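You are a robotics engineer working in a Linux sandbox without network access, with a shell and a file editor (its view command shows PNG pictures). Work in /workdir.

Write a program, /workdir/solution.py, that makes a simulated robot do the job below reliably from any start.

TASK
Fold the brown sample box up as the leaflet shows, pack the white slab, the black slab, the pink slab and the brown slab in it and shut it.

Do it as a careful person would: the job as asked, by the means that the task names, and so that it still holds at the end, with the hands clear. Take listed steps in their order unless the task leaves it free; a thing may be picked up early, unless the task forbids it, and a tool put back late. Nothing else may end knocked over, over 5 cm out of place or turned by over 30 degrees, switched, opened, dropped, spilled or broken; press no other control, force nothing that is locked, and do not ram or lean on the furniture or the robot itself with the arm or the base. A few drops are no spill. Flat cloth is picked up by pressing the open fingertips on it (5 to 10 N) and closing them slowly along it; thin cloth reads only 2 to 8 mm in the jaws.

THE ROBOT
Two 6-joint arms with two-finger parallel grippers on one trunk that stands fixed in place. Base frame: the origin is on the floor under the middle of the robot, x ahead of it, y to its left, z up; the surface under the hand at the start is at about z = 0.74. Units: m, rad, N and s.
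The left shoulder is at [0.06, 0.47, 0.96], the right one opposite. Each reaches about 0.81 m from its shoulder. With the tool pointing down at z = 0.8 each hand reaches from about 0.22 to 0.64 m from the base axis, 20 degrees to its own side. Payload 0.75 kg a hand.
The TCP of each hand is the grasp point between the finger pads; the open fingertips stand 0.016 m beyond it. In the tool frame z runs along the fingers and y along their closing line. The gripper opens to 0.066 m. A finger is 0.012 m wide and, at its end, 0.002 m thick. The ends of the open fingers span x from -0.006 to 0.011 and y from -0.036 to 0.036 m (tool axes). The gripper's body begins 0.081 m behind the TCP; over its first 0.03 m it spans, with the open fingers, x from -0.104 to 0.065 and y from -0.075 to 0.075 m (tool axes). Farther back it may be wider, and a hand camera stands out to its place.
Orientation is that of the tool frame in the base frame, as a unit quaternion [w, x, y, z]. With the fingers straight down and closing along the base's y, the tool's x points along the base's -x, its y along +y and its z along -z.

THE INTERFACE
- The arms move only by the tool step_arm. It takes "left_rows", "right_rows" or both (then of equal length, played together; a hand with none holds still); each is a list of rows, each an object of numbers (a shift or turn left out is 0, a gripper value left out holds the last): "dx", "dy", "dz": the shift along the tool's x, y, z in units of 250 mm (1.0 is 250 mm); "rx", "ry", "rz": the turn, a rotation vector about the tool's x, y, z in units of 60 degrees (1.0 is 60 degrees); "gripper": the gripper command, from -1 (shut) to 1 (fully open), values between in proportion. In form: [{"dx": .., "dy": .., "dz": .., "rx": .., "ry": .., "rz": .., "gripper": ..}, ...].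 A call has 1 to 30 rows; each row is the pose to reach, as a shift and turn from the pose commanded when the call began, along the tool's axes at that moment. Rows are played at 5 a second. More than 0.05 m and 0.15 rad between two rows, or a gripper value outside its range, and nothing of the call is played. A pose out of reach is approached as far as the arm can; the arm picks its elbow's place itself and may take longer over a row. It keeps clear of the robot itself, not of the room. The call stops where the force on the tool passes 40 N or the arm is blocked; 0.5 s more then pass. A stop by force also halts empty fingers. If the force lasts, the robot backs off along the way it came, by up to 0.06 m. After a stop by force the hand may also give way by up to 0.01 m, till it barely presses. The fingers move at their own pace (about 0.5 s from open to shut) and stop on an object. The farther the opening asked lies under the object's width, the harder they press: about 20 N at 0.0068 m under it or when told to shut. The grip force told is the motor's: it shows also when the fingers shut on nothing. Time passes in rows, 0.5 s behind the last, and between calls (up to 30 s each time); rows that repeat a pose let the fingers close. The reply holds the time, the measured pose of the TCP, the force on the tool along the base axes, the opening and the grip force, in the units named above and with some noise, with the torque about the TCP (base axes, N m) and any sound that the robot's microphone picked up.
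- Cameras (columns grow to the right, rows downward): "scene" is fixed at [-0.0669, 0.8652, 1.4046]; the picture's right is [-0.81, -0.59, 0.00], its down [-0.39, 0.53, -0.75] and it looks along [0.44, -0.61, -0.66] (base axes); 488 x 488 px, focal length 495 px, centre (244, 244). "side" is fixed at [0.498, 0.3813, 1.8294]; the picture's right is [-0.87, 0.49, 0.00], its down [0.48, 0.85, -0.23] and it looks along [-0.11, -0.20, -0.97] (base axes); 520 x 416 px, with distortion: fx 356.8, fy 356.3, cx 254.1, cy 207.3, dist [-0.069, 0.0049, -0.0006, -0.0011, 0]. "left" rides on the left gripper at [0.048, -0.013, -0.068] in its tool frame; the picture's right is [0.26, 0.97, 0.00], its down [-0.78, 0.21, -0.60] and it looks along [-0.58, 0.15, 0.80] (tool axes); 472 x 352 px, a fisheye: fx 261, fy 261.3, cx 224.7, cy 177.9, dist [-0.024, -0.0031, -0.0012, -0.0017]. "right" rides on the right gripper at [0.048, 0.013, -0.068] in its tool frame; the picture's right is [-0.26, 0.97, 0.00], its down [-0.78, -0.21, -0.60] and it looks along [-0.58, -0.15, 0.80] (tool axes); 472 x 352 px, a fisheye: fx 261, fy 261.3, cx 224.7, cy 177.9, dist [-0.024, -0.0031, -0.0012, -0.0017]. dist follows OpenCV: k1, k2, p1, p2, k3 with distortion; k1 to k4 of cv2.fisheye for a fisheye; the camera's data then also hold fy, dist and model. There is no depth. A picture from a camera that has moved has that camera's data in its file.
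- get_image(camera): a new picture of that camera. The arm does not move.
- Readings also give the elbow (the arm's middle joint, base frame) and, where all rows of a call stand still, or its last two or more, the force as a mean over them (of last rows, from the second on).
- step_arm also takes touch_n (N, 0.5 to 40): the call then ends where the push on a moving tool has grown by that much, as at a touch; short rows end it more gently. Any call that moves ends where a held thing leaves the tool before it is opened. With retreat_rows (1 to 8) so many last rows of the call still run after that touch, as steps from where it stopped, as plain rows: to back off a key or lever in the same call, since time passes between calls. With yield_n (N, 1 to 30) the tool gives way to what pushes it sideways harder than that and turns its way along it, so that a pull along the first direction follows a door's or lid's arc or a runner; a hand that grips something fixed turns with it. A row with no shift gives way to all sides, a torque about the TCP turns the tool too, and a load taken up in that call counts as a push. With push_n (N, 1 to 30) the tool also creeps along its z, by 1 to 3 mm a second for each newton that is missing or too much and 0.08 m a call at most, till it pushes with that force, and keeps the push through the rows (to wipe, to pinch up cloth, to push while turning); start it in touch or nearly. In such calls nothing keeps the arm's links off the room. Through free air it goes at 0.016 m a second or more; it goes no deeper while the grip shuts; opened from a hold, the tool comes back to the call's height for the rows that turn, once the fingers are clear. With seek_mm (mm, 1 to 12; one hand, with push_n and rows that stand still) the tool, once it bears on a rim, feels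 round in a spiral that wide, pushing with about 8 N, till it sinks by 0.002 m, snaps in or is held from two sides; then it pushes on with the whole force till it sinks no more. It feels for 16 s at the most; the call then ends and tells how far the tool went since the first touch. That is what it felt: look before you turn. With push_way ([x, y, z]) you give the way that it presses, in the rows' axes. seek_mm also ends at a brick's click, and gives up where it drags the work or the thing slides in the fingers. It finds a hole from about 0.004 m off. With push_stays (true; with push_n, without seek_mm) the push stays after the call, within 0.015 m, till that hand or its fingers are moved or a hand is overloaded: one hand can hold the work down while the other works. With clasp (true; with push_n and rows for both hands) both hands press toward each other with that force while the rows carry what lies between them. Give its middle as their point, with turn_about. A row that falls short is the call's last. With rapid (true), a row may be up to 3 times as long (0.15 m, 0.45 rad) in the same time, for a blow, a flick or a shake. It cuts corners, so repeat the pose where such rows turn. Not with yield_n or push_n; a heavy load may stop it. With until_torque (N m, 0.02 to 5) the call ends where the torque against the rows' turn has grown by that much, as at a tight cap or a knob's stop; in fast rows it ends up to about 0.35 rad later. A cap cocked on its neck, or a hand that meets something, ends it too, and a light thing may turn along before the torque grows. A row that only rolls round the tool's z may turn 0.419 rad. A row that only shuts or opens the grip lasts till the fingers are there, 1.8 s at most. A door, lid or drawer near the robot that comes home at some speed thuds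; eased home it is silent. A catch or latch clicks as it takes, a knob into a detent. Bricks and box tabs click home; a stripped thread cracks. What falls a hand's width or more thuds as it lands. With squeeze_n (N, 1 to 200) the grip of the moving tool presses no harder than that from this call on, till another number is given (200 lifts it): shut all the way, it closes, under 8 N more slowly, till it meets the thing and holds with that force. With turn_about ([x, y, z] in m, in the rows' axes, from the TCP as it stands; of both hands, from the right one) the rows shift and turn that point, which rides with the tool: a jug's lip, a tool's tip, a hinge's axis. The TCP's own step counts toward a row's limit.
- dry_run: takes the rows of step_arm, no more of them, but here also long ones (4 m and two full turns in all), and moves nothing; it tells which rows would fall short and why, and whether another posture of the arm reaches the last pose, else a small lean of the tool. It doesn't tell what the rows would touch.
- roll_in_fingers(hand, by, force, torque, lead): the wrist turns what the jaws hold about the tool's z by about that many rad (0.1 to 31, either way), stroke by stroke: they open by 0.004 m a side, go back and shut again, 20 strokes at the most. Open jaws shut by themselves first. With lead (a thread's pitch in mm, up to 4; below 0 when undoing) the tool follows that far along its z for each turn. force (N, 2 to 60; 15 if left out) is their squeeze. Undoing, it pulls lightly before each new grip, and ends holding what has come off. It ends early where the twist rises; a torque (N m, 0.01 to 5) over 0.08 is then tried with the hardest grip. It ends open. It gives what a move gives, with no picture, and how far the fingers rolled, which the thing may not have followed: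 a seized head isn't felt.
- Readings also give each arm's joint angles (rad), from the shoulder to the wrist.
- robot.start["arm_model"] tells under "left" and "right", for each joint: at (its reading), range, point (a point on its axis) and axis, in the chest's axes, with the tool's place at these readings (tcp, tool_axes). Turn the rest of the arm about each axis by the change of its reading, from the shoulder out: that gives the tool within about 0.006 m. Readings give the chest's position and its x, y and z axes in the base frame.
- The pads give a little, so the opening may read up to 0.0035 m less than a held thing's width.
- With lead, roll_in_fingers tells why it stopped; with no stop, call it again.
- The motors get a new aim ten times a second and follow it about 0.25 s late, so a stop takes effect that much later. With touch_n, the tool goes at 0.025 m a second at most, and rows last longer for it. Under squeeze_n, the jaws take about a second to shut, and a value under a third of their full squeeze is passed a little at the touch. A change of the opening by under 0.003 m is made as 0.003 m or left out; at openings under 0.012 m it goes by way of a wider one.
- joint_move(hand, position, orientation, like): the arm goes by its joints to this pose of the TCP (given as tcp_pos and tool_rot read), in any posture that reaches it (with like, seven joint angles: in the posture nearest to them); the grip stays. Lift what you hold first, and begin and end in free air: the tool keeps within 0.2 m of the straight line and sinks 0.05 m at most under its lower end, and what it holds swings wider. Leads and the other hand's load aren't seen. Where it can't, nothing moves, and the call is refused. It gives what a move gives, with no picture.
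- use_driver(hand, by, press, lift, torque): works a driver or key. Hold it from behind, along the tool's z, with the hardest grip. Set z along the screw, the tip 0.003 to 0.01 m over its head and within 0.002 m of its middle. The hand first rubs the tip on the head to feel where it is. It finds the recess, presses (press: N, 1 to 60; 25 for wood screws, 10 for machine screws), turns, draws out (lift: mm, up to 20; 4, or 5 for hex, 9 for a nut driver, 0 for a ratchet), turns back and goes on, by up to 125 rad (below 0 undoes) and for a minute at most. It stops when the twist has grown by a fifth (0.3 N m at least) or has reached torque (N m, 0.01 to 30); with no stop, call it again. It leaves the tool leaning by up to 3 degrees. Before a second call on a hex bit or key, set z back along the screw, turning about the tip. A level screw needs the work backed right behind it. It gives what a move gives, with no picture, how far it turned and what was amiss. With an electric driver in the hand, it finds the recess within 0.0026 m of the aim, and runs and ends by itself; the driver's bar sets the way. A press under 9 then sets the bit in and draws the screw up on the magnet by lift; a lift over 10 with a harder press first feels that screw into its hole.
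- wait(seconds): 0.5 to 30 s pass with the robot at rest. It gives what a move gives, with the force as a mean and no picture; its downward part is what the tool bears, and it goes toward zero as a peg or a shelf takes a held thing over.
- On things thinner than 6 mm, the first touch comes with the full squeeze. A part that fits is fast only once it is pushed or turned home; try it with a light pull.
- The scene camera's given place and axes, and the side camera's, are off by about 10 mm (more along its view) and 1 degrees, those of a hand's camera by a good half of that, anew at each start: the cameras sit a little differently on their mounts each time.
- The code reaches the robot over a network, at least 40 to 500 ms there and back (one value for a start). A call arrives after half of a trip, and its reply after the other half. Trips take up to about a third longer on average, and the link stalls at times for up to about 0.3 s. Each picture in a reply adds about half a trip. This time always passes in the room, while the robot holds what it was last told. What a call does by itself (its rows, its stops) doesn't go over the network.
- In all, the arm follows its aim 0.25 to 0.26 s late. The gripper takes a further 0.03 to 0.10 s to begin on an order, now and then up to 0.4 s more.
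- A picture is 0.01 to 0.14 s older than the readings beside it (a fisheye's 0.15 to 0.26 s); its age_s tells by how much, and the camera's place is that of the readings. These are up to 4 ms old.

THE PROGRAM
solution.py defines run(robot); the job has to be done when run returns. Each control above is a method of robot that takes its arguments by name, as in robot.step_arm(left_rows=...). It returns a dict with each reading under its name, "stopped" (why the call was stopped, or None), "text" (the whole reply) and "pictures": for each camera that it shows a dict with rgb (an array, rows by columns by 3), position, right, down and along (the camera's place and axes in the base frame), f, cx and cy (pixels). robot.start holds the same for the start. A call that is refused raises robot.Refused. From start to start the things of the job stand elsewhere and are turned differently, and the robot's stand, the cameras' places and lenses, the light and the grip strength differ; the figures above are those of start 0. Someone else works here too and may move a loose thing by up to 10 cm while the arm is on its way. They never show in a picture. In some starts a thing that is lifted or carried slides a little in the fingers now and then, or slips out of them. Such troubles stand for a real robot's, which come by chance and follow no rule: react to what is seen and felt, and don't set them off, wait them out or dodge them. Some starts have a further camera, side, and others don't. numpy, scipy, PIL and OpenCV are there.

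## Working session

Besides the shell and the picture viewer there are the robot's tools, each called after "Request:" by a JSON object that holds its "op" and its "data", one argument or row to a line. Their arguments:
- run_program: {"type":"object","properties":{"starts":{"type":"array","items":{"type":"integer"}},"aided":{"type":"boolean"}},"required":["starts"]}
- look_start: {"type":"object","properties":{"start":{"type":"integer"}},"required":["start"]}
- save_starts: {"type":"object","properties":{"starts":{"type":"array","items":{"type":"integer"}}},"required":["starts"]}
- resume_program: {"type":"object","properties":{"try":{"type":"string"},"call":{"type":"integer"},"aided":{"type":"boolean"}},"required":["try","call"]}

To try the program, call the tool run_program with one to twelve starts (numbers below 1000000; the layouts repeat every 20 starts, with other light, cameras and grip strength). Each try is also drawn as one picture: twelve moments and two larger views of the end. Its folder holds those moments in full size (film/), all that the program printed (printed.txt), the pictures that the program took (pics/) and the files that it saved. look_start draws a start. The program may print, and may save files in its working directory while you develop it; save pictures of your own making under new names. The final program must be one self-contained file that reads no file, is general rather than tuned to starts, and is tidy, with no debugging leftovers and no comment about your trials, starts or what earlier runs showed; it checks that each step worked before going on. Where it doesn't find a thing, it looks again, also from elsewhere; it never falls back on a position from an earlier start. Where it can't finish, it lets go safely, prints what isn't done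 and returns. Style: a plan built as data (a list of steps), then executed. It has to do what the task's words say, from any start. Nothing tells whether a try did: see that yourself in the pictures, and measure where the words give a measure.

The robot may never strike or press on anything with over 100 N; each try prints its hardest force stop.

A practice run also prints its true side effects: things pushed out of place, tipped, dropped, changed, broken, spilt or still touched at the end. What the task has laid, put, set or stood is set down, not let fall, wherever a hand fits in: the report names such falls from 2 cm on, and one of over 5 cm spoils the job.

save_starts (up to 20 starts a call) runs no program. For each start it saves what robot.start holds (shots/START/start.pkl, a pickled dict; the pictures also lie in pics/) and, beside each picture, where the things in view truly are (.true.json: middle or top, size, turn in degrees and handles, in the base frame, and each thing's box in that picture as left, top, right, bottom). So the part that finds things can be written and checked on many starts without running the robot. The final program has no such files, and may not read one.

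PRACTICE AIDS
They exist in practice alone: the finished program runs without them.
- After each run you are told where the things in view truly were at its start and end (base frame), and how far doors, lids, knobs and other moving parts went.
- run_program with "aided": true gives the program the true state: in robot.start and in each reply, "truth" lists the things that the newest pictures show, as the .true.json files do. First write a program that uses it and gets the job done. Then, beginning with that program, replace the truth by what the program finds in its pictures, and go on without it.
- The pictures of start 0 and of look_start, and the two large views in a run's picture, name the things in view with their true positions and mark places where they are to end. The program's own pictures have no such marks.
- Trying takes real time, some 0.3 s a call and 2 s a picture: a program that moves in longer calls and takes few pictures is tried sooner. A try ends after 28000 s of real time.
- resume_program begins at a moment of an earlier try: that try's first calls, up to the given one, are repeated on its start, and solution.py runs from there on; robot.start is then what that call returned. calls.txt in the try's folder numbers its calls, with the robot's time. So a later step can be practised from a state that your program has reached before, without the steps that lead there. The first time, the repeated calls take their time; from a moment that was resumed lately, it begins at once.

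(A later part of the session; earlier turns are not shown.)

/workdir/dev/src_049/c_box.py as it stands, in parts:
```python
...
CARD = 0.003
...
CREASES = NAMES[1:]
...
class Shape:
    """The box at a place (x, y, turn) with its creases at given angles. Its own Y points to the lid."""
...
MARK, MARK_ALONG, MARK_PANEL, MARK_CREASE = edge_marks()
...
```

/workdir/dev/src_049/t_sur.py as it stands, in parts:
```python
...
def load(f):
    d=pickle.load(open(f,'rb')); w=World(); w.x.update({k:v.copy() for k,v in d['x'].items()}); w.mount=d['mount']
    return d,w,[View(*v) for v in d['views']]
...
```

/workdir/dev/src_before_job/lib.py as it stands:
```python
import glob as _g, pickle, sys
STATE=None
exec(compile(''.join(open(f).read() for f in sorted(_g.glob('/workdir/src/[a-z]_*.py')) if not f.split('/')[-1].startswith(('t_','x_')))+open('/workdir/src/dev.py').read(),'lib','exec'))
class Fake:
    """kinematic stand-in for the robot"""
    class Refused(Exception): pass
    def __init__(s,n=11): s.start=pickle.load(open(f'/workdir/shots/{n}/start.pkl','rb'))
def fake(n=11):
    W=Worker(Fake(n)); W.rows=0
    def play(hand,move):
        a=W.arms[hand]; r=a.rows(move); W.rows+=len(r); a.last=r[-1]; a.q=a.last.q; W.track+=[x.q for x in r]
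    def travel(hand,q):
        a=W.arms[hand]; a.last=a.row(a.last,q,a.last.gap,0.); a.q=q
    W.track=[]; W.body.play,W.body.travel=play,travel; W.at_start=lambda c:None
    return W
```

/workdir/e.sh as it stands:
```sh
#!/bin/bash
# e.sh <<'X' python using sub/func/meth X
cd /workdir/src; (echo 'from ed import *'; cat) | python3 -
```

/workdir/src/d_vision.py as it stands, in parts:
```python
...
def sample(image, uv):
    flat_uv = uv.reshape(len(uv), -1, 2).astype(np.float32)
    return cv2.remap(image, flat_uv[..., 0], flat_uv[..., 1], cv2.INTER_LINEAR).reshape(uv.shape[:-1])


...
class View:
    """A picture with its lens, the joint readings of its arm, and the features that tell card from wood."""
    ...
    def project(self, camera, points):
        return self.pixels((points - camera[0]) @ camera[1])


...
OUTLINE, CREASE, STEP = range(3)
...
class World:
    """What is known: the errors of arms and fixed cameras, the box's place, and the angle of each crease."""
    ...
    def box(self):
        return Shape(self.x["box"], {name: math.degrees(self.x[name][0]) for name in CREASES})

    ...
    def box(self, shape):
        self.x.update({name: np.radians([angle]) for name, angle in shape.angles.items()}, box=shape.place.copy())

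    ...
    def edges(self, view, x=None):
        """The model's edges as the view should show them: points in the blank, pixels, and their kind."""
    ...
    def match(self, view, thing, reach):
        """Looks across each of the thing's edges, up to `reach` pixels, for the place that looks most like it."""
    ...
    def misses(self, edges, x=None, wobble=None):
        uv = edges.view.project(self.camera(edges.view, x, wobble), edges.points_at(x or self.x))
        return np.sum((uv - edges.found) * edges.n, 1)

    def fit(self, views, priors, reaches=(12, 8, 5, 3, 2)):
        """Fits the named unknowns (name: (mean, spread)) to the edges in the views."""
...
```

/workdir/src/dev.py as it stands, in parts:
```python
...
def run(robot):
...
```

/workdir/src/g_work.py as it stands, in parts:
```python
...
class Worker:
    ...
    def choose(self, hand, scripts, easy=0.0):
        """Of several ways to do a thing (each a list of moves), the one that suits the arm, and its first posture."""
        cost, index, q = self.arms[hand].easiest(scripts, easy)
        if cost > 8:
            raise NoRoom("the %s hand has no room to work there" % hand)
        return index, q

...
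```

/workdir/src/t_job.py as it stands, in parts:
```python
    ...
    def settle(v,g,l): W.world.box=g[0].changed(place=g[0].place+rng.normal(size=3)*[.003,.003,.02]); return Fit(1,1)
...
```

```bash
cd /workdir/src; cat d_vision.py; cat lib.py
```

```text
# ---------------------------------------------------------------- pictures

def sample(image, uv):
    flat_uv = uv.reshape(len(uv), -1, 2).astype(np.float32)
    return cv2.remap(image, flat_uv[..., 0], flat_uv[..., 1], cv2.INTER_LINEAR).reshape(uv.shape[:-1])


def tints(rgb):
    """Red over green, green over blue and brightness, as logarithms."""
    return np.log(rgb + 4) @ np.float32([[1, 0, 1 / 3], [-1, 1, 1 / 3], [0, -1, 1 / 3]])


def normals(along, outward):
    n = np.stack([along[:, 1], -along[:, 0]], 1) / (np.linalg.norm(along, axis=1)[:, None] + 1e-9)
    return n * np.where(np.sum(n * outward, 1) < 0, -1, 1)[:, None]


class View:
    """A picture with its lens, the joint readings of its arm, and the features that tell card from wood."""

    def __init__(self, name, picture, joints=None, gap=OPEN):
        self.name, self.lens, self.joints, self.gap = name, picture, joints, gap
        u, _, vt = np.linalg.svd(np.array([picture["right"], picture["down"], picture["along"]], float).T)
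        self.told = (np.array(picture["position"], float), u @ vt)
        self.wobble = np.zeros(6)
        self.rgb = cv2.GaussianBlur(picture["rgb"].astype(np.float32), (0, 0), 0.7)
        self.log = np.log(self.rgb + 4)
        self.red = self.log @ np.float32([1, -1.3, 0.3])
        self.light = self.log.mean(2)
        warmth = cv2.GaussianBlur(self.log[..., 0] - self.log[..., 2], (0, 0), 1)
        self.warm = (warmth > 0.45 * np.percentile(warmth, 75)).astype(np.float32)
        self.wood = np.median(tints(self.rgb[(self.warm > 0) & (self.light > np.percentile(self.light, 55))]), 0)

    def free(self, mount):
        """1 where the picture is not hidden by the fingers."""
        free = np.ones(self.light.shape, np.float32)
        for s in (-1, 1) if mount else ():
            points = np.array([(TIP_X + a * (0.006 + 0.33 * d), s * (self.gap / 2 + b * (0.003 + 0.35 * d)), TIP - d)
                               for d in np.arange(-0.001, 0.075, 0.005) for a in (-1, 1) for b in (-0.1, 1)])
            cv2.fillConvexPoly(free, cv2.convexHull(self.project(mount, points).astype(np.int32)), 0)
        return cv2.erode(free, np.ones((5, 5)))

    def pixels(self, q):
        """Where points given in the camera's own axes show."""
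        lens, (x, y, z) = self.lens, np.moveaxis(q, -1, 0)
        if lens.get("model") == "fisheye":
            r = np.hypot(x, y) + 1e-12
            angle = np.arctan2(r, z)
            gain = angle * np.polyval(np.r_[1, lens["dist"][:4]][::-1], np.minimum(angle, 1.3) ** 2) / r
            u, v = x * gain, y * gain
        else:
            u, v = x / np.maximum(z, 0.01), y / np.maximum(z, 0.01)
            if lens.get("dist") is not None:
                k1, k2, p1, p2, k3 = lens["dist"]
                r2 = np.minimum(u * u + v * v, 2)
                gain = 1 + r2 * (k1 + r2 * (k2 + r2 * k3))
                u, v = (u * gain + 2 * p1 * u * v + p2 * (r2 + 2 * u * u),
                        v * gain + p1 * (r2 + 2 * v * v) + 2 * p2 * u * v)
        return np.stack([lens["f"] * u + lens["cx"], lens.get("fy", lens["f"]) * v + lens["cy"]], -1)

    def project(self, camera, points):
        return self.pixels((points - camera[0]) @ camera[1])


def finger_outline():
    """Points, directions and outward ways of the open fingers' outline, in the tool's axes."""
    rows = []
    for s in (-1, 1):
        rows += [([x, s * .033, TIP], [1, 0, 0], [0, -s, 0]) for x in (.0003, .0027, .0052)]
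        for d in np.arange(.003, .036, .003):
            rows.append(([-.0021 - .31 * d, s * (.033 + .07 * d), TIP - d], [-.31, s * .07, -1], [-1, -s, 0]))
            rows.append(([.0076 + .235 * d, s * (.0356 + .325 * d), TIP - d], [.235, s * .325, -1], [1, 0, 0]))
    return [np.array(column, float) for column in zip(*rows)]


def find_mount(view):
    """The hand camera's place and axes on the tool, from the open fingers in its picture, and how well they fit."""
    (points, along, outward), (p, R) = finger_outline(), fk(view.name, view.joints)
    place, axes = told = (R.T @ (view.told[0] - p), R.T @ view.told[1])
    image = view.rgb[..., 0].copy()
    uv = view.project(told, points)
    n = normals(view.project(told, points + along * .001) - uv, view.project(told, points + outward * .001) - uv)
    steps = np.arange(-.0165, .0166, .0015)
    shifts = np.array(np.meshgrid(steps, steps, steps * 1.3)).reshape(3, -1).T
    uv = view.project(told, points[None] - shifts[:, None])
    place = place + shifts[np.clip(sample(image, uv + 3 * n) - sample(image, uv - 3 * n), -20, 40).sum(1).argmax()]
    for reach in (5, 3, 2):
        uv, d = view.project((place, axes), points), np.arange(-reach - 4, reach + 4.1, .25)
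        rise = gaussian_filter1d(sample(image, uv[:, None] + d[:, None] * n[:, None]), 3, axis=1, order=1)[:, 16:-16]
        found, weight = uv + d[16:-16][rise.argmax(1)][:, None] * n, np.clip(rise.max(1) / 2 - .3, 0, 1)
        fit = least_squares(lambda t: np.sum((view.project((t, axes), points) - found) * n, 1) * weight, place,
                            loss="soft_l1", f_scale=0.5, x_scale=0.01)
        place = fit.x
    return place, axes, float(np.mean(weight * (np.abs(fit.fun) < 1)))


OUTLINE, CREASE, STEP = range(3)
# An arm's errors: its joints' zeros, its shoulder's place, and its camera's turn about the fingertips.
ARM_SPREAD = np.array([.035, .015, .015, .045, .035, .04, .008, .008, .005, .01, .01])
LENS_SPREAD = np.array([.015] * 3 + [.015] * 3)
# How far the pictures bear a model out: the weight of the evidence, and the share of its edges that are found.
Fit = namedtuple("Fit", "score share")
WOBBLE = {True: np.array([.0006] * 3 + [.0025] * 3), False: np.array([.0005] * 3 + [.0005] * 3)}


class World:
    """What is known: the errors of arms and fixed cameras, the box's place, and the angle of each crease."""

    def __init__(self):
        self.x = {"box": np.zeros(3), "left": np.zeros(11), "right": np.zeros(11), "scene": np.zeros(6),
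                  "side": np.zeros(6), **{name: np.zeros(1) for name in CREASES}}
        self.mount = {}

    def learn_mount(self, views):
        places, axes, _ = zip(*sorted(map(find_mount, views), key=lambda mount: -mount[2])[:3])
        self.mount[views[0].name] = (np.median(places, 0), axes[0])

    @property
    def box(self):
        return Shape(self.x["box"], {name: math.degrees(self.x[name][0]) for name in CREASES})

    @box.setter
    def box(self, shape):
        self.x.update({name: np.radians([angle]) for name, angle in shape.angles.items()}, box=shape.place.copy())

    def frames(self, x=None):
        x = x or self.x
        return fold(x["box"], {name: float(x[name][0]) for name in CREASES})

    def camera(self, view, x=None, wobble=None):
        error = (x or self.x)[view.name]
        if view.name in HANDS:
            p, R = fk(view.name, view.joints + error[:6])
            (place, axes), turned = self.mount[view.name], R @ Rx(error[9]) @ Ry(error[10])
            t, R = p + error[6:9] + turned @ place, turned @ axes
        else:
            t, R = view.told[0] + error[:3], rot(error[3:]) @ view.told[1]
        wobble = view.wobble if wobble is None else wobble
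        return t + wobble[:3], rot(wobble[3:]) @ R

    def edges(self, view, x=None):
        """The model's edges as the view should show them: points in the blank, pixels, and their kind."""
        frames, camera = self.frames(x), self.camera(view, x)
        middle, along = carry(frames, MARK), carry(frames, MARK_ALONG, True)
        face = carry(frames, np.tile(EZ, (len(MARK), 1)), True)
        out, sight = np.cross(along, face), middle - camera[0]
        far = np.linalg.norm(sight, axis=1)
        across = np.cross(along, sight)
        across *= (np.sign(np.sum(across * out, 1)) / np.linalg.norm(across, axis=1))[:, None]
        lift = np.where(MARK_CREASE, -np.sign(np.sum(face * sight, 1)), np.sign(np.sum(face * across, 1)))
        points = middle + face * (lift * CARD / 2)[:, None]
        seen = first_hit(frames, camera[0], middle) * far > far - 0.005
        beyond, before = (first_hit(frames, camera[0], points + s * across * 0.005) for s in (1, -1))
        free = np.isinf(beyond) != np.isinf(before)
        across = np.where((free & np.isinf(before))[:, None], -across, across)
        bent = np.array([0] + [abs((x or self.x)[name][0]) for name in CREASES])[MARK_PANEL] > 0.35
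        kind = np.where(free, OUTLINE, np.where(MARK_CREASE & ~bent, CREASE, STEP))
        slit = ~free & ~MARK_CREASE & (np.abs(np.minimum(beyond, 9) - np.minimum(before, 8)) * far < 0.012)
        uv = view.project(camera, points)
        run = view.project(camera, points + along * .003) - view.project(camera, points - along * .003)
        n = normals(run, view.project(camera, points + across * .002) - uv)
        inside = np.all((uv > 3) & (uv < np.array(view.red.shape[::-1]) - 4), axis=1)
        local = MARK + EZ * (lift * CARD / 2)[:, None]
        return SimpleNamespace(use=seen & ~slit & inside, points=points, across=across, uv=uv, run=run, n=n, kind=kind,
                               points_at=lambda x: carry(self.frames(x), local))

    def slab_edges(self, view, name):
        """The slab's outline as the view should show it."""
        camera, place = self.camera(view), self.x[name]
        points = on_slab(place, SLAB_MARK)
        facing = np.einsum("nij,nj->ni", SLAB_FACES @ Rz(place[2]).T, camera[0] - points) > 0
        uv = view.project(camera, points)
        run = view.project(camera, on_slab(place, SLAB_MARK + 0.005 * np.cross(*SLAB_FACES.swapaxes(0, 1)))) - uv
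        return SimpleNamespace(use=facing[:, 0] != facing[:, 1], uv=uv, run=run, n=normals(run, uv - uv.mean(0)),
                               kind=np.full(len(uv), OUTLINE), points_at=lambda x: on_slab(x[name], SLAB_MARK))

    def match(self, view, thing, reach):
        """Looks across each of the thing's edges, up to `reach` pixels, for the place that looks most like it."""
        edges = self.edges(view) if thing == "box" else self.slab_edges(view, thing)
        d = np.arange(-reach - 4, reach + 4.1, 0.5)
        line = edges.uv[:, None] + d[:, None] * edges.n[:, None]
        run = edges.run * np.maximum(1, 4 / (np.linalg.norm(edges.run, axis=1) + 1e-6))[:, None]

        def profile(image):
            return sum(sample(image, line + a * run[:, None]) for a in (-.6, -.3, 0, .3, .6)) / 5

        visible = view.free(self.mount.get(view.name))
        if thing == "box":
            light, kind, visible = profile(view.light), edges.kind[:, None], visible * view.warm
            outline = -gaussian_filter1d(profile(view.red), 3, axis=1, order=1) / 0.0035
            crease = gaussian_filter1d(light, 3, axis=1, order=2) / 0.003
            step = np.abs(gaussian_filter1d(light, 2.5, axis=1, order=1)) / 0.015
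            answer = np.where(kind == OUTLINE, outline, np.where(kind == CREASE, crease, step))
        else:
            stone = np.clip(profile((tints(view.rgb) - view.wood)[..., :2] @ np.float32(SLABS[thing].apart)), 0, 1)
            answer = -gaussian_filter1d(stone, 3, axis=1, order=1) / 0.04
        clear = (minimum_filter1d(profile(visible), 15, axis=1) > 0.95) & edges.use[:, None]
        d, answer = d[8:-8], (answer * clear)[:, 8:-8]
        best = np.argmax(np.minimum(answer, 1.5 + 0.1 * answer) * np.exp(-0.5 * (d / reach) ** 2), 1)
        edges.weight = np.clip(answer[np.arange(len(best)), best] - 0.3, 0, 1) * (
            (edges.kind == OUTLINE) | (reach <= 6))
        edges.found, edges.clear = edges.uv + d[best][:, None] * edges.n, clear[:, clear.shape[1] // 2]
        edges.view, edges.hangs_on = view, [view.name, thing] + CREASES * (thing == "box")
        return edges

    def misses(self, edges, x=None, wobble=None):
        uv = edges.view.project(self.camera(edges.view, x, wobble), edges.points_at(x or self.x))
        return np.sum((uv - edges.found) * edges.n, 1)

    def fit(self, views, priors, reaches=(12, 8, 5, 3, 2)):
        """Fits the named unknowns (name: (mean, spread)) to the edges in the views."""
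        things = [name for name in priors if name in SLABS] or ["box"]
        slots = [(name, i) for name in priors for i in range(len(self.x[name]))]
        mean = np.concatenate([np.broadcast_to(m, len(self.x[name])) for name, (m, _) in priors.items()])
        firm = np.concatenate([np.broadcast_to(s, len(self.x[name])) for name, (_, s) in priors.items()]
                              + [WOBBLE[view.name in HANDS] for view in views]) ** -2.0
        for reach in reaches:
            matches = [self.match(view, thing, reach) for view in views for thing in things]
            for _ in range(2):
                H, g = np.diag(firm), firm * np.concatenate(
                    [np.concatenate([self.x[name] for name in priors]) - mean] + [view.wobble for view in views])
                for edges in matches:
                    miss = self.misses(edges)
                    J = np.zeros((len(miss), len(firm)))
                    for j, (name, i) in enumerate(slots):
                        if name in edges.hangs_on:
                            x = dict(self.x, **{name: self.x[name] + 1e-5 * np.eye(len(self.x[name]))[i]})
                            J[:, j] = (self.misses(edges, x) - miss) / 1e-5
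                    for i in range(6):
                        J[:, len(slots) + 6 * views.index(edges.view) + i] = (self.misses(
                            edges, wobble=edges.view.wobble + 1e-5 * np.eye(6)[i]) - miss) / 1e-5
                    weight = edges.weight / (1 + (miss / max(1, reach / 3)) ** 2) / max(1, reach / 4)
                    H, g = H + J.T @ (J * weight[:, None]), g + J.T @ (weight * miss)
                move = -np.linalg.solve(H, g)
                for j, (name, i) in enumerate(slots):
                    self.x[name] = self.x[name] + move[j] * np.eye(len(self.x[name]))[i]
                for k, view in enumerate(views):
                    view.wobble = view.wobble + move[len(slots) + 6 * k:][:6]
        return self.tally(matches)

    def tally(self, matches, within=1.5):
        found = np.concatenate([(edges.weight > 0.2) & (np.abs(self.misses(edges)) < within) for edges in matches])
        plain = np.concatenate([edges.clear & (edges.kind != CREASE) for edges in matches])
        good, seen = found.sum(), (found | plain).sum()
        return Fit(good - 1.3 * (seen - good), good / max(30, seen))

    def settle(self, views, guesses, loose):
        """Finds the box's shape, starting from the guesses, of which the first is the likeliest. The loose creases
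        may be far from any of them."""
        def refined(shape, reaches):
            self.box = shape
            for view in views:
                view.wobble = np.zeros(6)
            priors = {name: (self.x[name].copy(), 0.15 if name in loose else 0.04)
                      for name in CREASES if name in loose or shape.may_give(name)}
            return self.fit(views, dict(priors, box=(shape.place, (0.01, 0.01, 0.05))), reaches), self.box

        def evidence(shape):
            self.box = shape
            return self.tally([self.match(view, "box", 3) for view in views], 2.5).score

        def best(first, *others):
            other = max(others, key=lambda result: result[0], default=first)
            return other if other[0].score > first[0].score + 4 * len(views) else first

        shape = swung = refined(best(*(refined(guess, (16, 10, 6, 3, 2)) for guess in guesses))[1], (3, 2))[1]
        for name in loose:
            swung = max((swung.changed({name: angle}) for angle in np.arange(0, 106, 3.0)), key=evidence)
        fit, self.box = best(refined(shape, (3, 2)), refined(swung, (6, 3, 2)))
        return fit

    def spot_slab(self, view, name, middle, span, foot=BOARD):
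        """How well the best place within `span` of a point fits the slab's colour and size, and that place."""
        cell, camera = 0.002, self.camera(view)
        steps = np.arange(-span - 0.05, span + 0.05, cell)
        grid = np.dstack(np.meshgrid(middle[0] + steps, middle[1] + steps, [foot + SLAB_SIZE[2]])).astype(float)
        uv = view.project(camera, grid).astype(np.float32)
        top = cv2.remap(cv2.GaussianBlur(view.rgb, (0, 0), 1), uv[..., 0], uv[..., 1], cv2.INTER_LINEAR)
        free = sample(view.free(self.mount.get(view.name)), uv) * ((grid - camera[0]) @ camera[1][:, 2] > 0)
        tint, light = tints(cv2.GaussianBlur(top, (0, 0), 2)) - view.wood, tints(top)[..., 2]
        grain = np.abs(light - cv2.GaussianBlur(light, (0, 0), 1.5))
        speckle = cv2.medianBlur(np.uint8(grain.clip(0, 1) * 255), 7) / 255
        look = np.dstack([tint, np.minimum(speckle, 0.03)])
        alike = np.exp(-0.5 * np.sum(((look - SLABS[name].look) / LOOK_SPREAD) ** 2, 2)) * free
        stone = np.clip(tint[..., :2] @ SLABS[name].apart, 0, 1) * free
        spots, best = np.dstack(np.meshgrid(*[np.arange(-30, 31) * cell] * 2)), (-1, None)
        for yaw in np.radians(np.arange(0, 180, 7.5)):
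            beyond = np.max(np.abs(spots @ Rz(yaw)[:2, :2]) - SLAB_SIZE[:2] / 2, 2)
            inside, ring = beyond < -0.002, (beyond > 0.004) & (beyond < 0.016)
            score = (cv2.filter2D(alike, -1, inside / inside.sum())
                     - cv2.filter2D(np.maximum(alike, stone), -1, ring / ring.sum()))[25:-25, 25:-25]
            row, column = np.unravel_index(score.argmax(), score.shape)
            if score[row, column] > best[0]:
                best = (score[row, column], np.r_[grid[row + 25, column + 25, :2], yaw, foot])
        return best

    def sweep(self, views, places, width=0.008):
        """How well the box's outline, as it is folded now, fits each of the places (x, y, turn)."""
        total, here = np.zeros(len(places)), self.x["box"]
        for view in views:
            edges, camera = self.edges(view), self.camera(view)
            pick = np.flatnonzero((edges.kind == OUTLINE) & (edges.use | (view.name not in HANDS)))[::2]
            if not len(pick):
                continue
            blur = width * view.lens["f"] / np.linalg.norm(camera[0] - [here[0], here[1], TABLE]) / 2
            warm = cv2.GaussianBlur(view.warm, (0, 0), blur)
            red = cv2.GaussianBlur(view.red * view.warm, (0, 0), blur) / (warm + 1e-3)
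            pairs = np.concatenate([edges.points[pick] + s * width * edges.across[pick] for s in (-1, 1)])
            pairs = pairs - flat(here)
            for turn in np.unique(places[:, 2]):
                rows = np.flatnonzero(places[:, 2] == turn)
                uv = view.project(camera, (pairs @ Rz(turn - here[2]).T)[None] + (places[rows] * [1, 1, 0])[:, None])
                (a, b), (wa, wb) = np.split(sample(red, uv), 2, 1), np.split(sample(warm, uv) > 0.7, 2, 1)
                total[rows] += np.sum(np.clip((a - b) / 0.03, -1, 1) * wa * wb - 0.1 * ~wa, 1)
        return total

    def search(self, views, middle, span, turn_span, step=0.008, turn_step=0.05):
        shifts = np.arange(-span, span + 1e-6, step)
        places = middle + np.array(np.meshgrid(shifts, shifts, np.arange(-turn_span, turn_span + 1e-6, turn_step))
                                   ).reshape(3, -1).T
        self.x["box"] = np.array(middle, float)
        scores = self.sweep(views, places, step)
        self.x["box"] = places[scores.argmax()]
        return scores.max()
import glob as _g, pickle, sys
STATE=None; OFFLINE=True
exec(compile(''.join(open(f).read() for f in sorted(_g.glob('/workdir/src/[a-z]_*.py')) if not f.split('/')[-1].startswith(('t_','x_')))+open('/workdir/src/dev.py').read(),'lib','exec'))
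class Fake:
    """kinematic stand-in for the robot"""
    class Refused(Exception): pass
    def __init__(s,n=11): s.start=pickle.load(open(f'/workdir/shots/{n}/start.pkl','rb'))
def fake(n=11):
    W=Job(Fake(n)); W.rows=0
    def play(hand,move):
        a=W.arms[hand]; r=a.rows(move); W.rows+=len(r); a.last=r[-1]; a.q=a.last.q; W.track+=[x.q for x in r]
    def travel(hand,q):
        a=W.arms[hand]; a.last=a.row(a.last,q,a.last.gap,0.); a.q=q
    W.track=[]; W.body.play,W.body.travel=play,travel; W.at_start=lambda c:None
    return W
```

```bash
cd /workdir/src; cat > t_over.py <<'E'
# t_over.py RUN N [true]: overlay of the stored survey
from lib import *
f=sorted(_g.glob('/workdir/runs/*%s*/views_%03d.pkl'%(sys.argv[1],int(sys.argv[2]))))[-1]; d=pickle.load(open(f,'rb'))
W=World(); W.x.update(d['x']); W.mount=d['mount']; views=[View(*v) for v in d['views']]
print(d['title'],{k:round(v) for k,v in W.box.angles.items()}); print({k:round(v) for k,v in d['true'][1].items()})
if len(sys.argv)>3:
    W.box=Shape(W.box.place,d['true'][1]); print(W.fit(views,{'box':(W.box.place,(.01,.01,.05))},(5,3,2)))
else: print(W.fit(views,{'box':(W.box.place,1e-5)},(3,2)))
ims=[]
for v in views:
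    im=cv2.resize(v.lens['rgb'],None,fx=2,fy=2,interpolation=cv2.INTER_CUBIC).copy(); e=W.match(v,'box',3); m=np.abs(W.misses(e))
    for uv,u,k,w,mm,c in zip(e.uv,e.use,e.kind,e.weight,m,e.clear):
        if u: cv2.circle(im,tuple((uv*2+.5).astype(int)),1,(0,255,0) if w>.2 and mm<1.5 else (255,0,0) if c else (0,0,255),-1)
    ims.append(im)
h,w=ims[0].shape[:2]; ims=[cv2.resize(i,(w,h)) for i in ims]+[np.zeros_like(ims[0])]*(len(ims)%2)
cv2.imwrite('/workdir/pics/tmp.png',np.vstack([np.hstack(ims[i:i+2]) for i in range(0,len(ims),2)])[...,::-1])
E
python3 t_over.py 062_start7 20
```

```text
Traceback (most recent call last):
  File "/workdir/src/t_over.py", line 3, in <module>
    f=sorted(_g.glob('/workdir/runs/*%s*/views_%03d.pkl'%(sys.argv[1],int(sys.argv[2]))))[-1]; d=pickle.load(open(f,'rb'))
             ^^
NameError: name '_g' is not defined
```

View /workdir/pics/tmp.png

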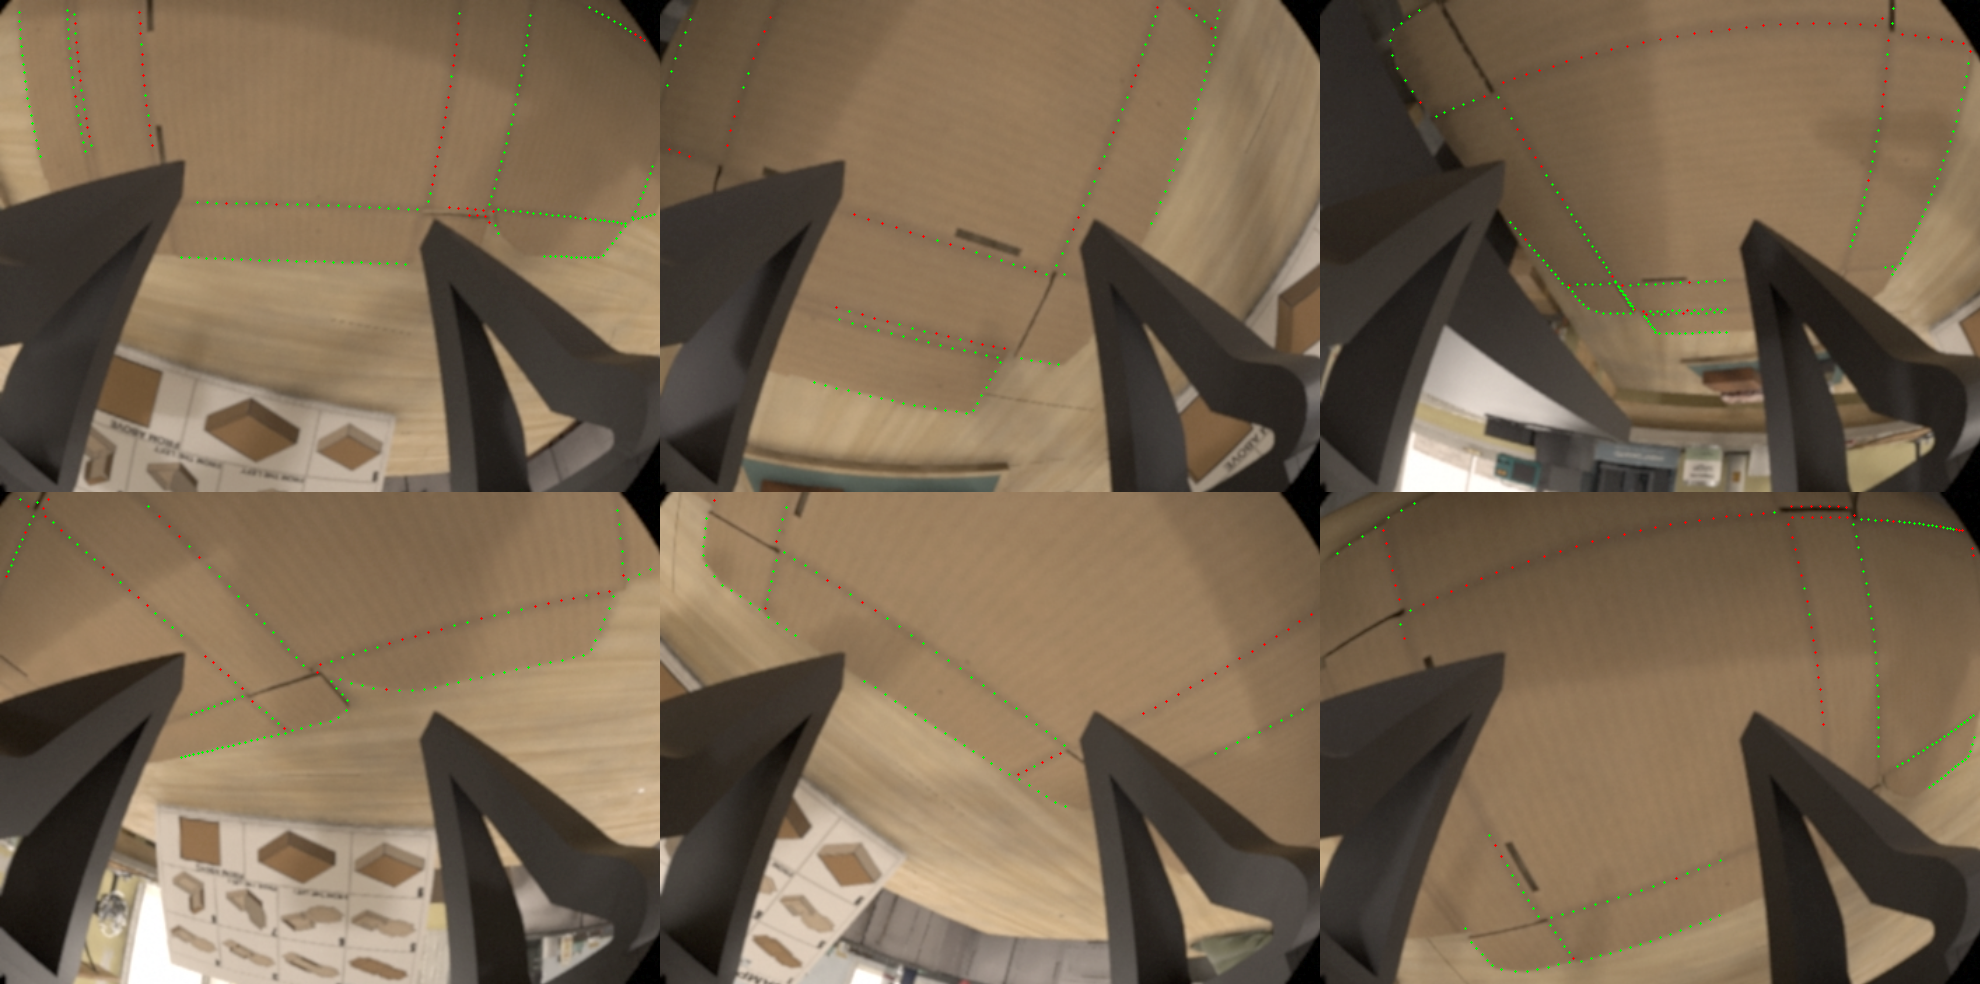

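```bash
cd /workdir/src; sed -i 's/^from lib import \*/from lib import *\nimport glob as _g/' t_over.py; sed -i 's/\[...,::-1\])$/[...,::-1]); cv2.imwrite("\/workdir\/pics\/tmp.png",cv2.resize(cv2.imread("\/workdir\/pics\/tmp.png"),None,fx=.75,fy=.75,interpolation=cv2.INTER_AREA))/' t_over.py; python3 t_over.py 062_start7 20
```

```text
fold the near wing in {'front': 90, 'rim': 90, 'inner': 90, 'back': 20, 'lid': 4, 'flap': 46, 'side+': 89, 'front ear+': 90, 'back ear+': 78, 'wing+': 48, 'side-': 89, 'front ear-': 90, 'back ear-': 82, 'wing-': 82}
{'front': 89, 'rim': 90, 'inner': 89, 'back': 21, 'lid': 3, 'flap': 48, 'side+': 89, 'front ear+': 90, 'back ear+': 81, 'wing+': 45, 'side-': 89, 'front ear-': 90, 'back ear-': 82, 'wing-': 92}
Fit(score=np.float64(550.6), share=np.float64(0.8931506849315068))
```

View /workdir/pics/tmp.png

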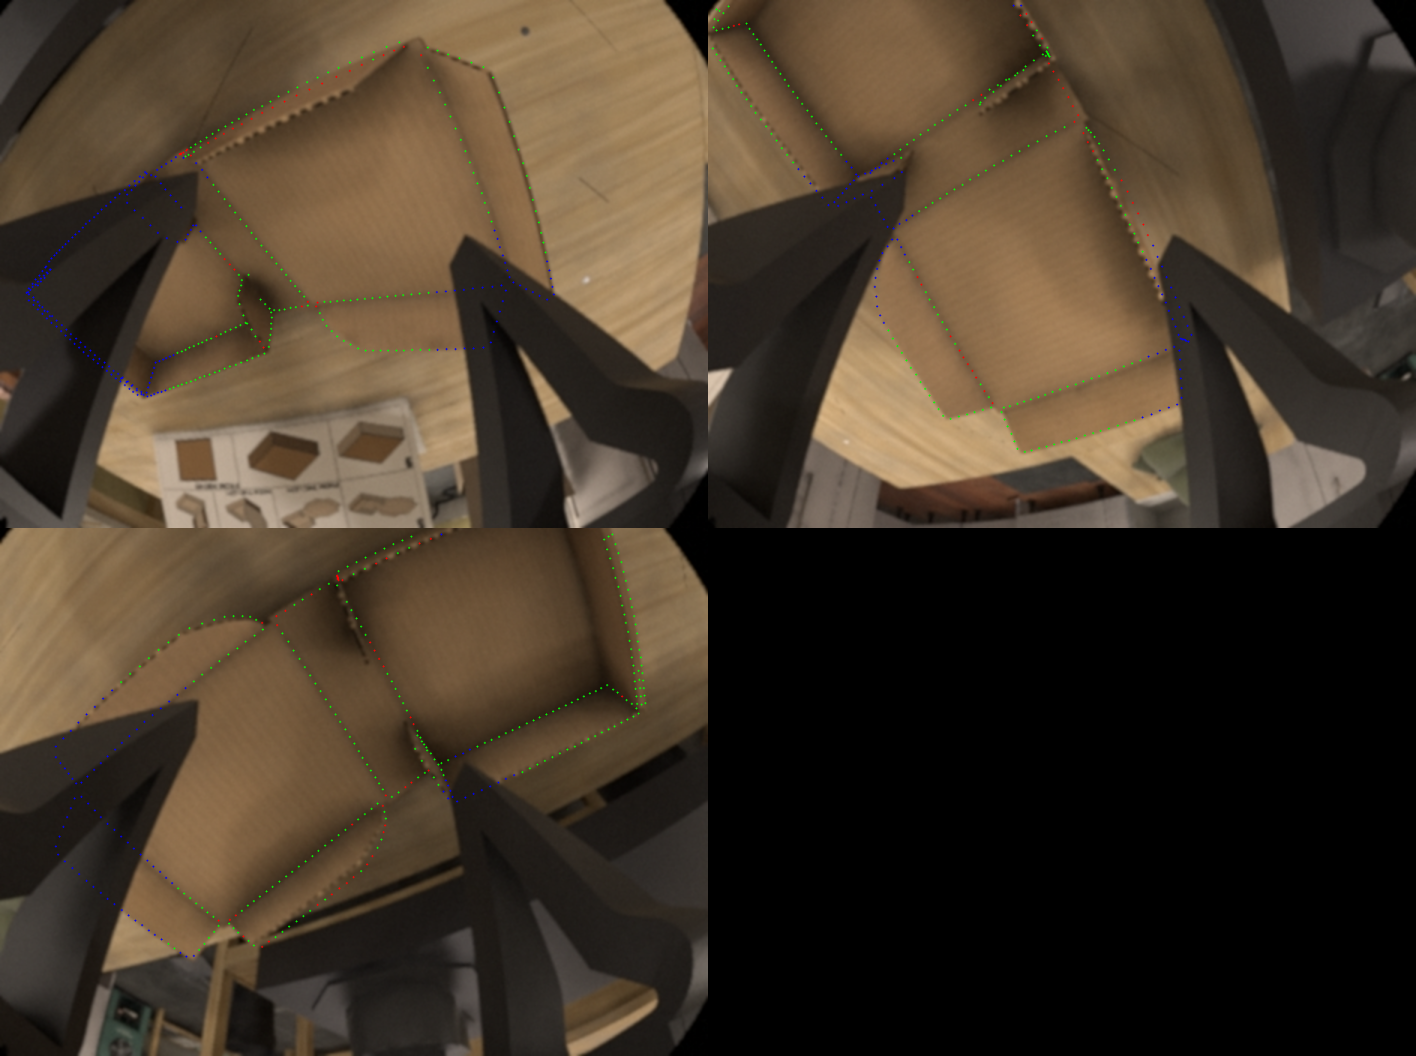

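```bash
cd /workdir/src; python3 t_over.py 062_start7 20 true
```

```text
fold the near wing in {'front': 90, 'rim': 90, 'inner': 90, 'back': 20, 'lid': 4, 'flap': 46, 'side+': 89, 'front ear+': 90, 'back ear+': 78, 'wing+': 48, 'side-': 89, 'front ear-': 90, 'back ear-': 82, 'wing-': 82}
{'front': 89, 'rim': 90, 'inner': 89, 'back': 21, 'lid': 3, 'flap': 48, 'side+': 89, 'front ear+': 90, 'back ear+': 81, 'wing+': 45, 'side-': 89, 'front ear-': 90, 'back ear-': 82, 'wing-': 92}
Fit(score=np.float64(518.0), share=np.float64(0.8758620689655172))
```

View /workdir/pics/tmp.png

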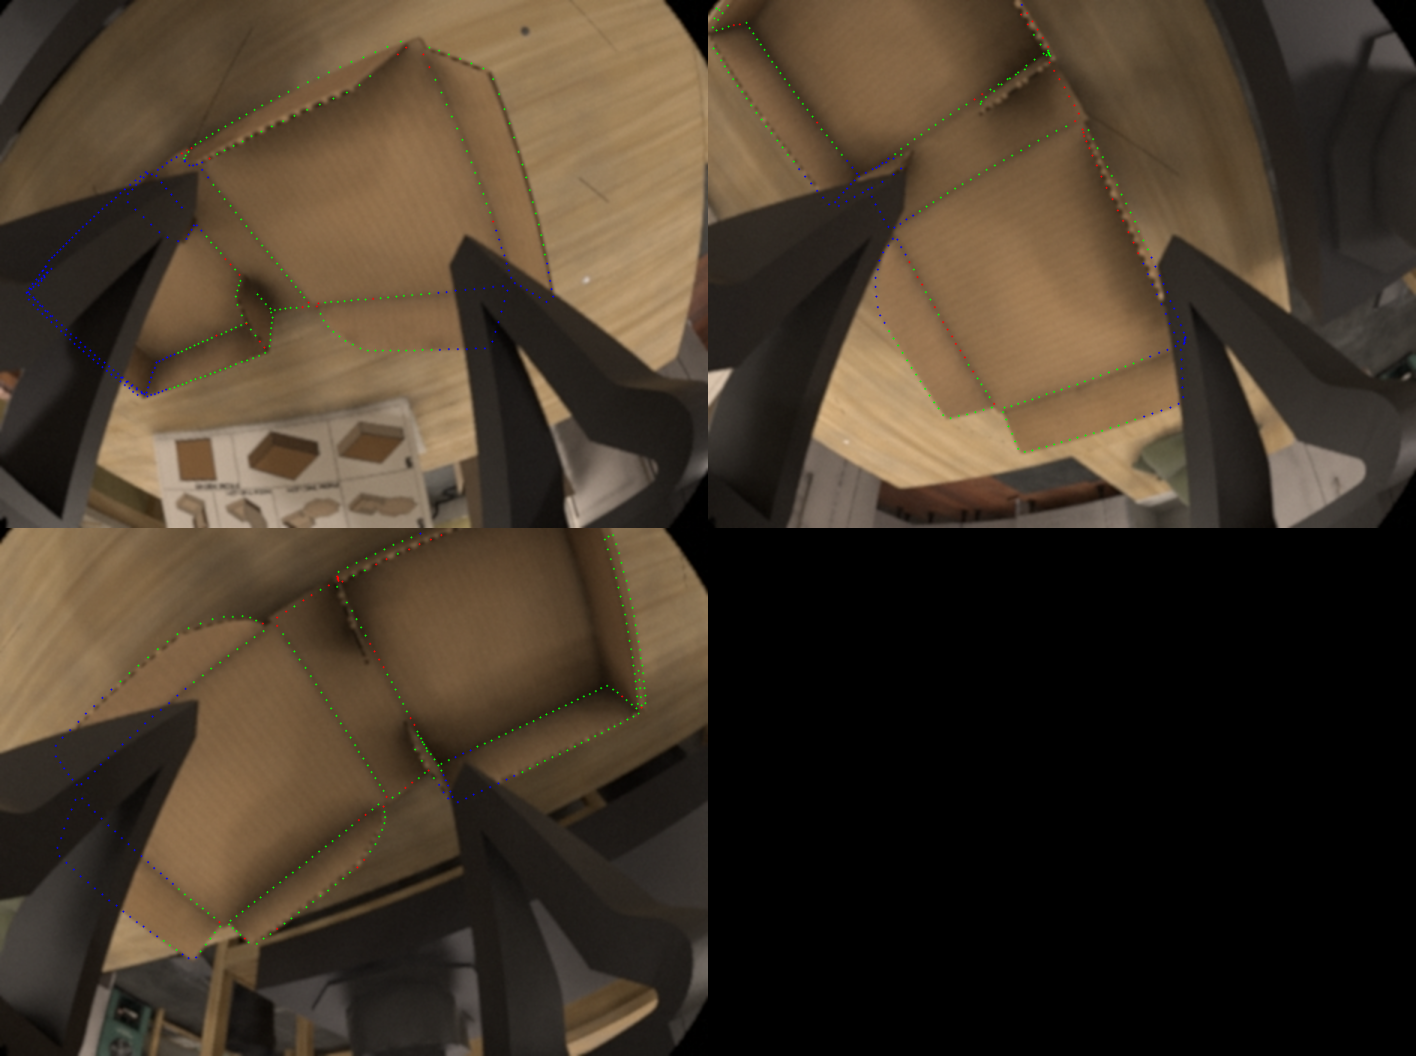

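```bash
cd /workdir/src; cat > t_bench.py <<'E'
# t_bench.py 'glob' [k n]: re-run stored surveys, list the errors
from lib import *
import glob, time
fs=sorted(f for g in sys.argv[1].split() for f in glob.glob('/workdir/runs/%s/views_*.pkl'%g)); k,n=map(int,sys.argv[2:4]) if len(sys.argv)>3 else (0,1)
out=[]; c=0
for f in fs:
    d=pickle.load(open(f,'rb'))
    if d['tag']!='survey' or not d['true'] or len(d['x']['left'])!=11: continue
    G=[Shape(*g) for g in d['guesses']]; T=Shape(*d['true'])
    if np.linalg.norm(G[0].place[:2]-T.place[:2])>.02: continue
    c+=1
    if c%n!=k: continue
    W=World(); W.x.update(d['x']); W.mount=d['mount']; views=[View(*v) for v in d['views']]
    fit=W.settle(views,G,d['loose']); b=W.box
    out.append((f.split('/')[3]+'#'+f[-7:-4],d['title'],d['loose'],fit.share,(b.place-T.place)*[1000,1000,57],{x:b.angles[x]-T.angles[x] for x in CREASES},T.angles))
pickle.dump(out,open('/tmp/bench_%d.pkl'%k,'wb'))
E
cat > t_benchs.py <<'E'
import pickle,numpy as np
R=sum((pickle.load(open('/tmp/bench_%d.pkl'%k,'rb')) for k in (0,1)),[]); print(len(R),'surveys; share 5%%: %.2f med %.2f'%tuple(np.percentile([r[3] for r in R],[5,50])),'place rms',np.sqrt(np.mean([r[4]**2 for r in R],0)).round(1))
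for k in R[0][5]:
    e=np.array([r[5][k] for r in R if r[6][k]>10 and (k in r[2] or r[6]['front']<80 or k not in('front','rim','inner','side+','side-','front ear+','front ear-'))])
    if len(e): print('%-11s n%3d mean %5.1f rms %4.1f >6: %d'%(k,len(e),e.mean(),np.sqrt((e**2).mean()),(abs(e)>6).sum()),end=' | ')
    e=np.array([r[5][k] for r in R if k in r[2]])
    print(('loose n%3d mean %5.1f rms %4.1f >6: %d'%(len(e),e.mean(),np.sqrt((e**2).mean()),(abs(e)>6).sum())) if len(e) else '')
E
cat > bench.sh <<'E'
#!/bin/bash
cd /workdir/src; export OMP_NUM_THREADS=1 OPENBLAS_NUM_THREADS=1
python3 t_bench.py "$1" 0 2 & python3 t_bench.py "$1" 1 2; wait; python3 t_benchs.py
E
chmod +x bench.sh; time ./bench.sh '050_start11 050_start2 051_start[04] 06*'
```

```text
116 surveys; share 5%: 0.90 med 0.94 place rms [0.7 0.7 0.5]
front       n 47 mean   0.1 rms  1.5 >6: 0 | loose n 39 mean   0.3 rms  1.5 >6: 0
rim         n 34 mean  14.2 rms 19.3 >6: 28 | loose n 12 mean   2.0 rms 11.0 >6: 7
inner       n  9 mean   0.8 rms 11.1 >6: 6 | loose n  7 mean   1.7 rms 16.9 >6: 5
back        n  9 mean  -0.2 rms  1.3 >6: 0 | loose n  2 mean   1.4 rms  1.5 >6: 0
loose n  2 mean  -1.6 rms  1.6 >6: 0
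flap        n  4 mean  -2.0 rms  2.1 >6: 0 | loose n  1 mean  -1.7 rms  1.7 >6: 0
side+       n105 mean   0.3 rms  1.1 >6: 0 | loose n 12 mean   0.9 rms  1.3 >6: 0
front ear+  n 63 mean   1.2 rms  4.1 >6: 5 | loose n  4 mean   1.4 rms  1.5 >6: 0
back ear+   n 71 mean   0.6 rms  2.3 >6: 1 | 
wing+       n  7 mean   3.7 rms  4.3 >6: 1 | loose n  1 mean   2.6 rms  2.6 >6: 0
side-       n 85 mean   0.2 rms  0.9 >6: 0 | loose n 20 mean   0.5 rms  0.7 >6: 0
front ear-  n 73 mean   2.2 rms  3.8 >6: 8 | loose n  4 mean   0.9 rms  1.8 >6: 0
back ear-   n 79 mean   1.6 rms  2.0 >6: 0 | loose n  4 mean   0.4 rms  0.7 >6: 0
wing-       n  5 mean  -5.3 rms  8.0 >6: 3 | loose n  3 mean  -6.2 rms  8.3 >6: 2
real	2m17.247s
user	4m9.416s
sys	0m0.792s
```

```bash
cd /workdir; cp src/d_vision.py /tmp/d_vision_old.py; ./e.sh <<'E'
f='d_vision.py'
sub(f,'OUTLINE, CREASE, STEP = range(3)','OUTLINE, FLUTES, CREASE, STEP = range(4)')
sub(f,'''        points = middle + face * (lift * CARD / 2)[:, None]
''','''        run = view.project(camera, middle + along * .003) - view.project(camera, middle - along * .003)
        fluted = (~MARK_CREASE & (np.abs(MARK_ALONG[:, 1]) > 0.8) & (out[:, 2] > 0.5)
                  & (np.sum(out * sight, 1) < -0.5 * far) & (np.linalg.norm(run, axis=1) > 4.5))
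        lift = lift * ~fluted
        points = middle + face * (lift * CARD / 2)[:, None]
''')
sub(f,'kind = np.where(free, OUTLINE, np.where(MARK_CREASE & ~bent, CREASE, STEP))','kind = np.select([fluted, free, MARK_CREASE & ~bent], [FLUTES, OUTLINE, CREASE], STEP)')
sub(f,'slit = ~free & ~MARK_CREASE &','slit = (kind == STEP) & ~MARK_CREASE &')
sub(f,'''        run = view.project(camera, points + along * .003) - view.project(camera, points - along * .003)
        n =''','''        n =''')
sub(f,'''            answer = np.where(kind == OUTLINE, outline, np.where(kind == CREASE, crease, step))''',
'''            ripple = np.std([sample(view.light, line + a * run[:, None]) for a in np.linspace(-.9, .9, 7)], 0)
            flutes = -gaussian_filter1d(ripple, 3, axis=1, order=2) / 0.0012
            answer = np.choose(kind, [outline, flutes, crease, step])''')
sub(f,'''(
            (edges.kind == OUTLINE) | (reach <= 6))''','''((edges.kind < CREASE) | (reach <= 6))''')
E
cd src; python3 t_over.py 062_start7 20 true;  python3 t_over.py 062_start7 20 | tail -1; ./bench.sh '050_start11 050_start2 051_start[04] 06*'
```

```text
fold the near wing in {'front': 90, 'rim': 90, 'inner': 90, 'back': 20, 'lid': 4, 'flap': 46, 'side+': 89, 'front ear+': 90, 'back ear+': 78, 'wing+': 48, 'side-': 89, 'front ear-': 90, 'back ear-': 82, 'wing-': 82}
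{'front': 89, 'rim': 90, 'inner': 89, 'back': 21, 'lid': 3, 'flap': 48, 'side+': 89, 'front ear+': 90, 'back ear+': 81, 'wing+': 45, 'side-': 89, 'front ear-': 90, 'back ear-': 82, 'wing-': 92}
Fit(score=np.float64(521.5), share=np.float64(0.8716216216216216))
Fit(score=np.float64(516.6), share=np.float64(0.8679245283018868))
116 surveys; share 5%: 0.91 med 0.94 place rms [0.7 0.6 0.5]
front       n 47 mean  -0.2 rms  1.4 >6: 0 | loose n 39 mean   0.0 rms  1.4 >6: 0
rim         n 34 mean  14.5 rms 19.8 >6: 28 | loose n 12 mean   2.0 rms 11.9 >6: 7
inner       n  9 mean  -0.3 rms 11.4 >6: 5 | loose n  7 mean  -0.9 rms 16.1 >6: 4
back        n  9 mean  -0.1 rms  1.1 >6: 0 | loose n  2 mean   1.3 rms  1.3 >6: 0
loose n  2 mean  -1.6 rms  1.6 >6: 0
flap        n  4 mean  -2.2 rms  2.3 >6: 0 | loose n  1 mean  -1.5 rms  1.5 >6: 0
side+       n105 mean   0.5 rms  0.8 >6: 0 | loose n 12 mean   1.0 rms  1.3 >6: 0
front ear+  n 63 mean   0.4 rms  4.4 >6: 4 | loose n  4 mean   0.9 rms  0.9 >6: 0
back ear+   n 71 mean  -0.3 rms  1.9 >6: 0 | 
wing+       n  7 mean   3.1 rms  4.7 >6: 2 | loose n  1 mean   1.2 rms  1.2 >6: 0
side-       n 85 mean   0.7 rms  0.8 >6: 0 | loose n 20 mean   0.6 rms  0.9 >6: 0
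front ear-  n 73 mean   1.8 rms  3.6 >6: 5 | loose n  4 mean   1.0 rms  1.0 >6: 0
back ear-   n 79 mean  -0.4 rms  0.6 >6: 0 | loose n  4 mean  -0.6 rms  0.7 >6: 0
wing-       n  5 mean   1.7 rms  2.2 >6: 0 | loose n  3 mean   1.7 rms  2.0 >6: 0
```

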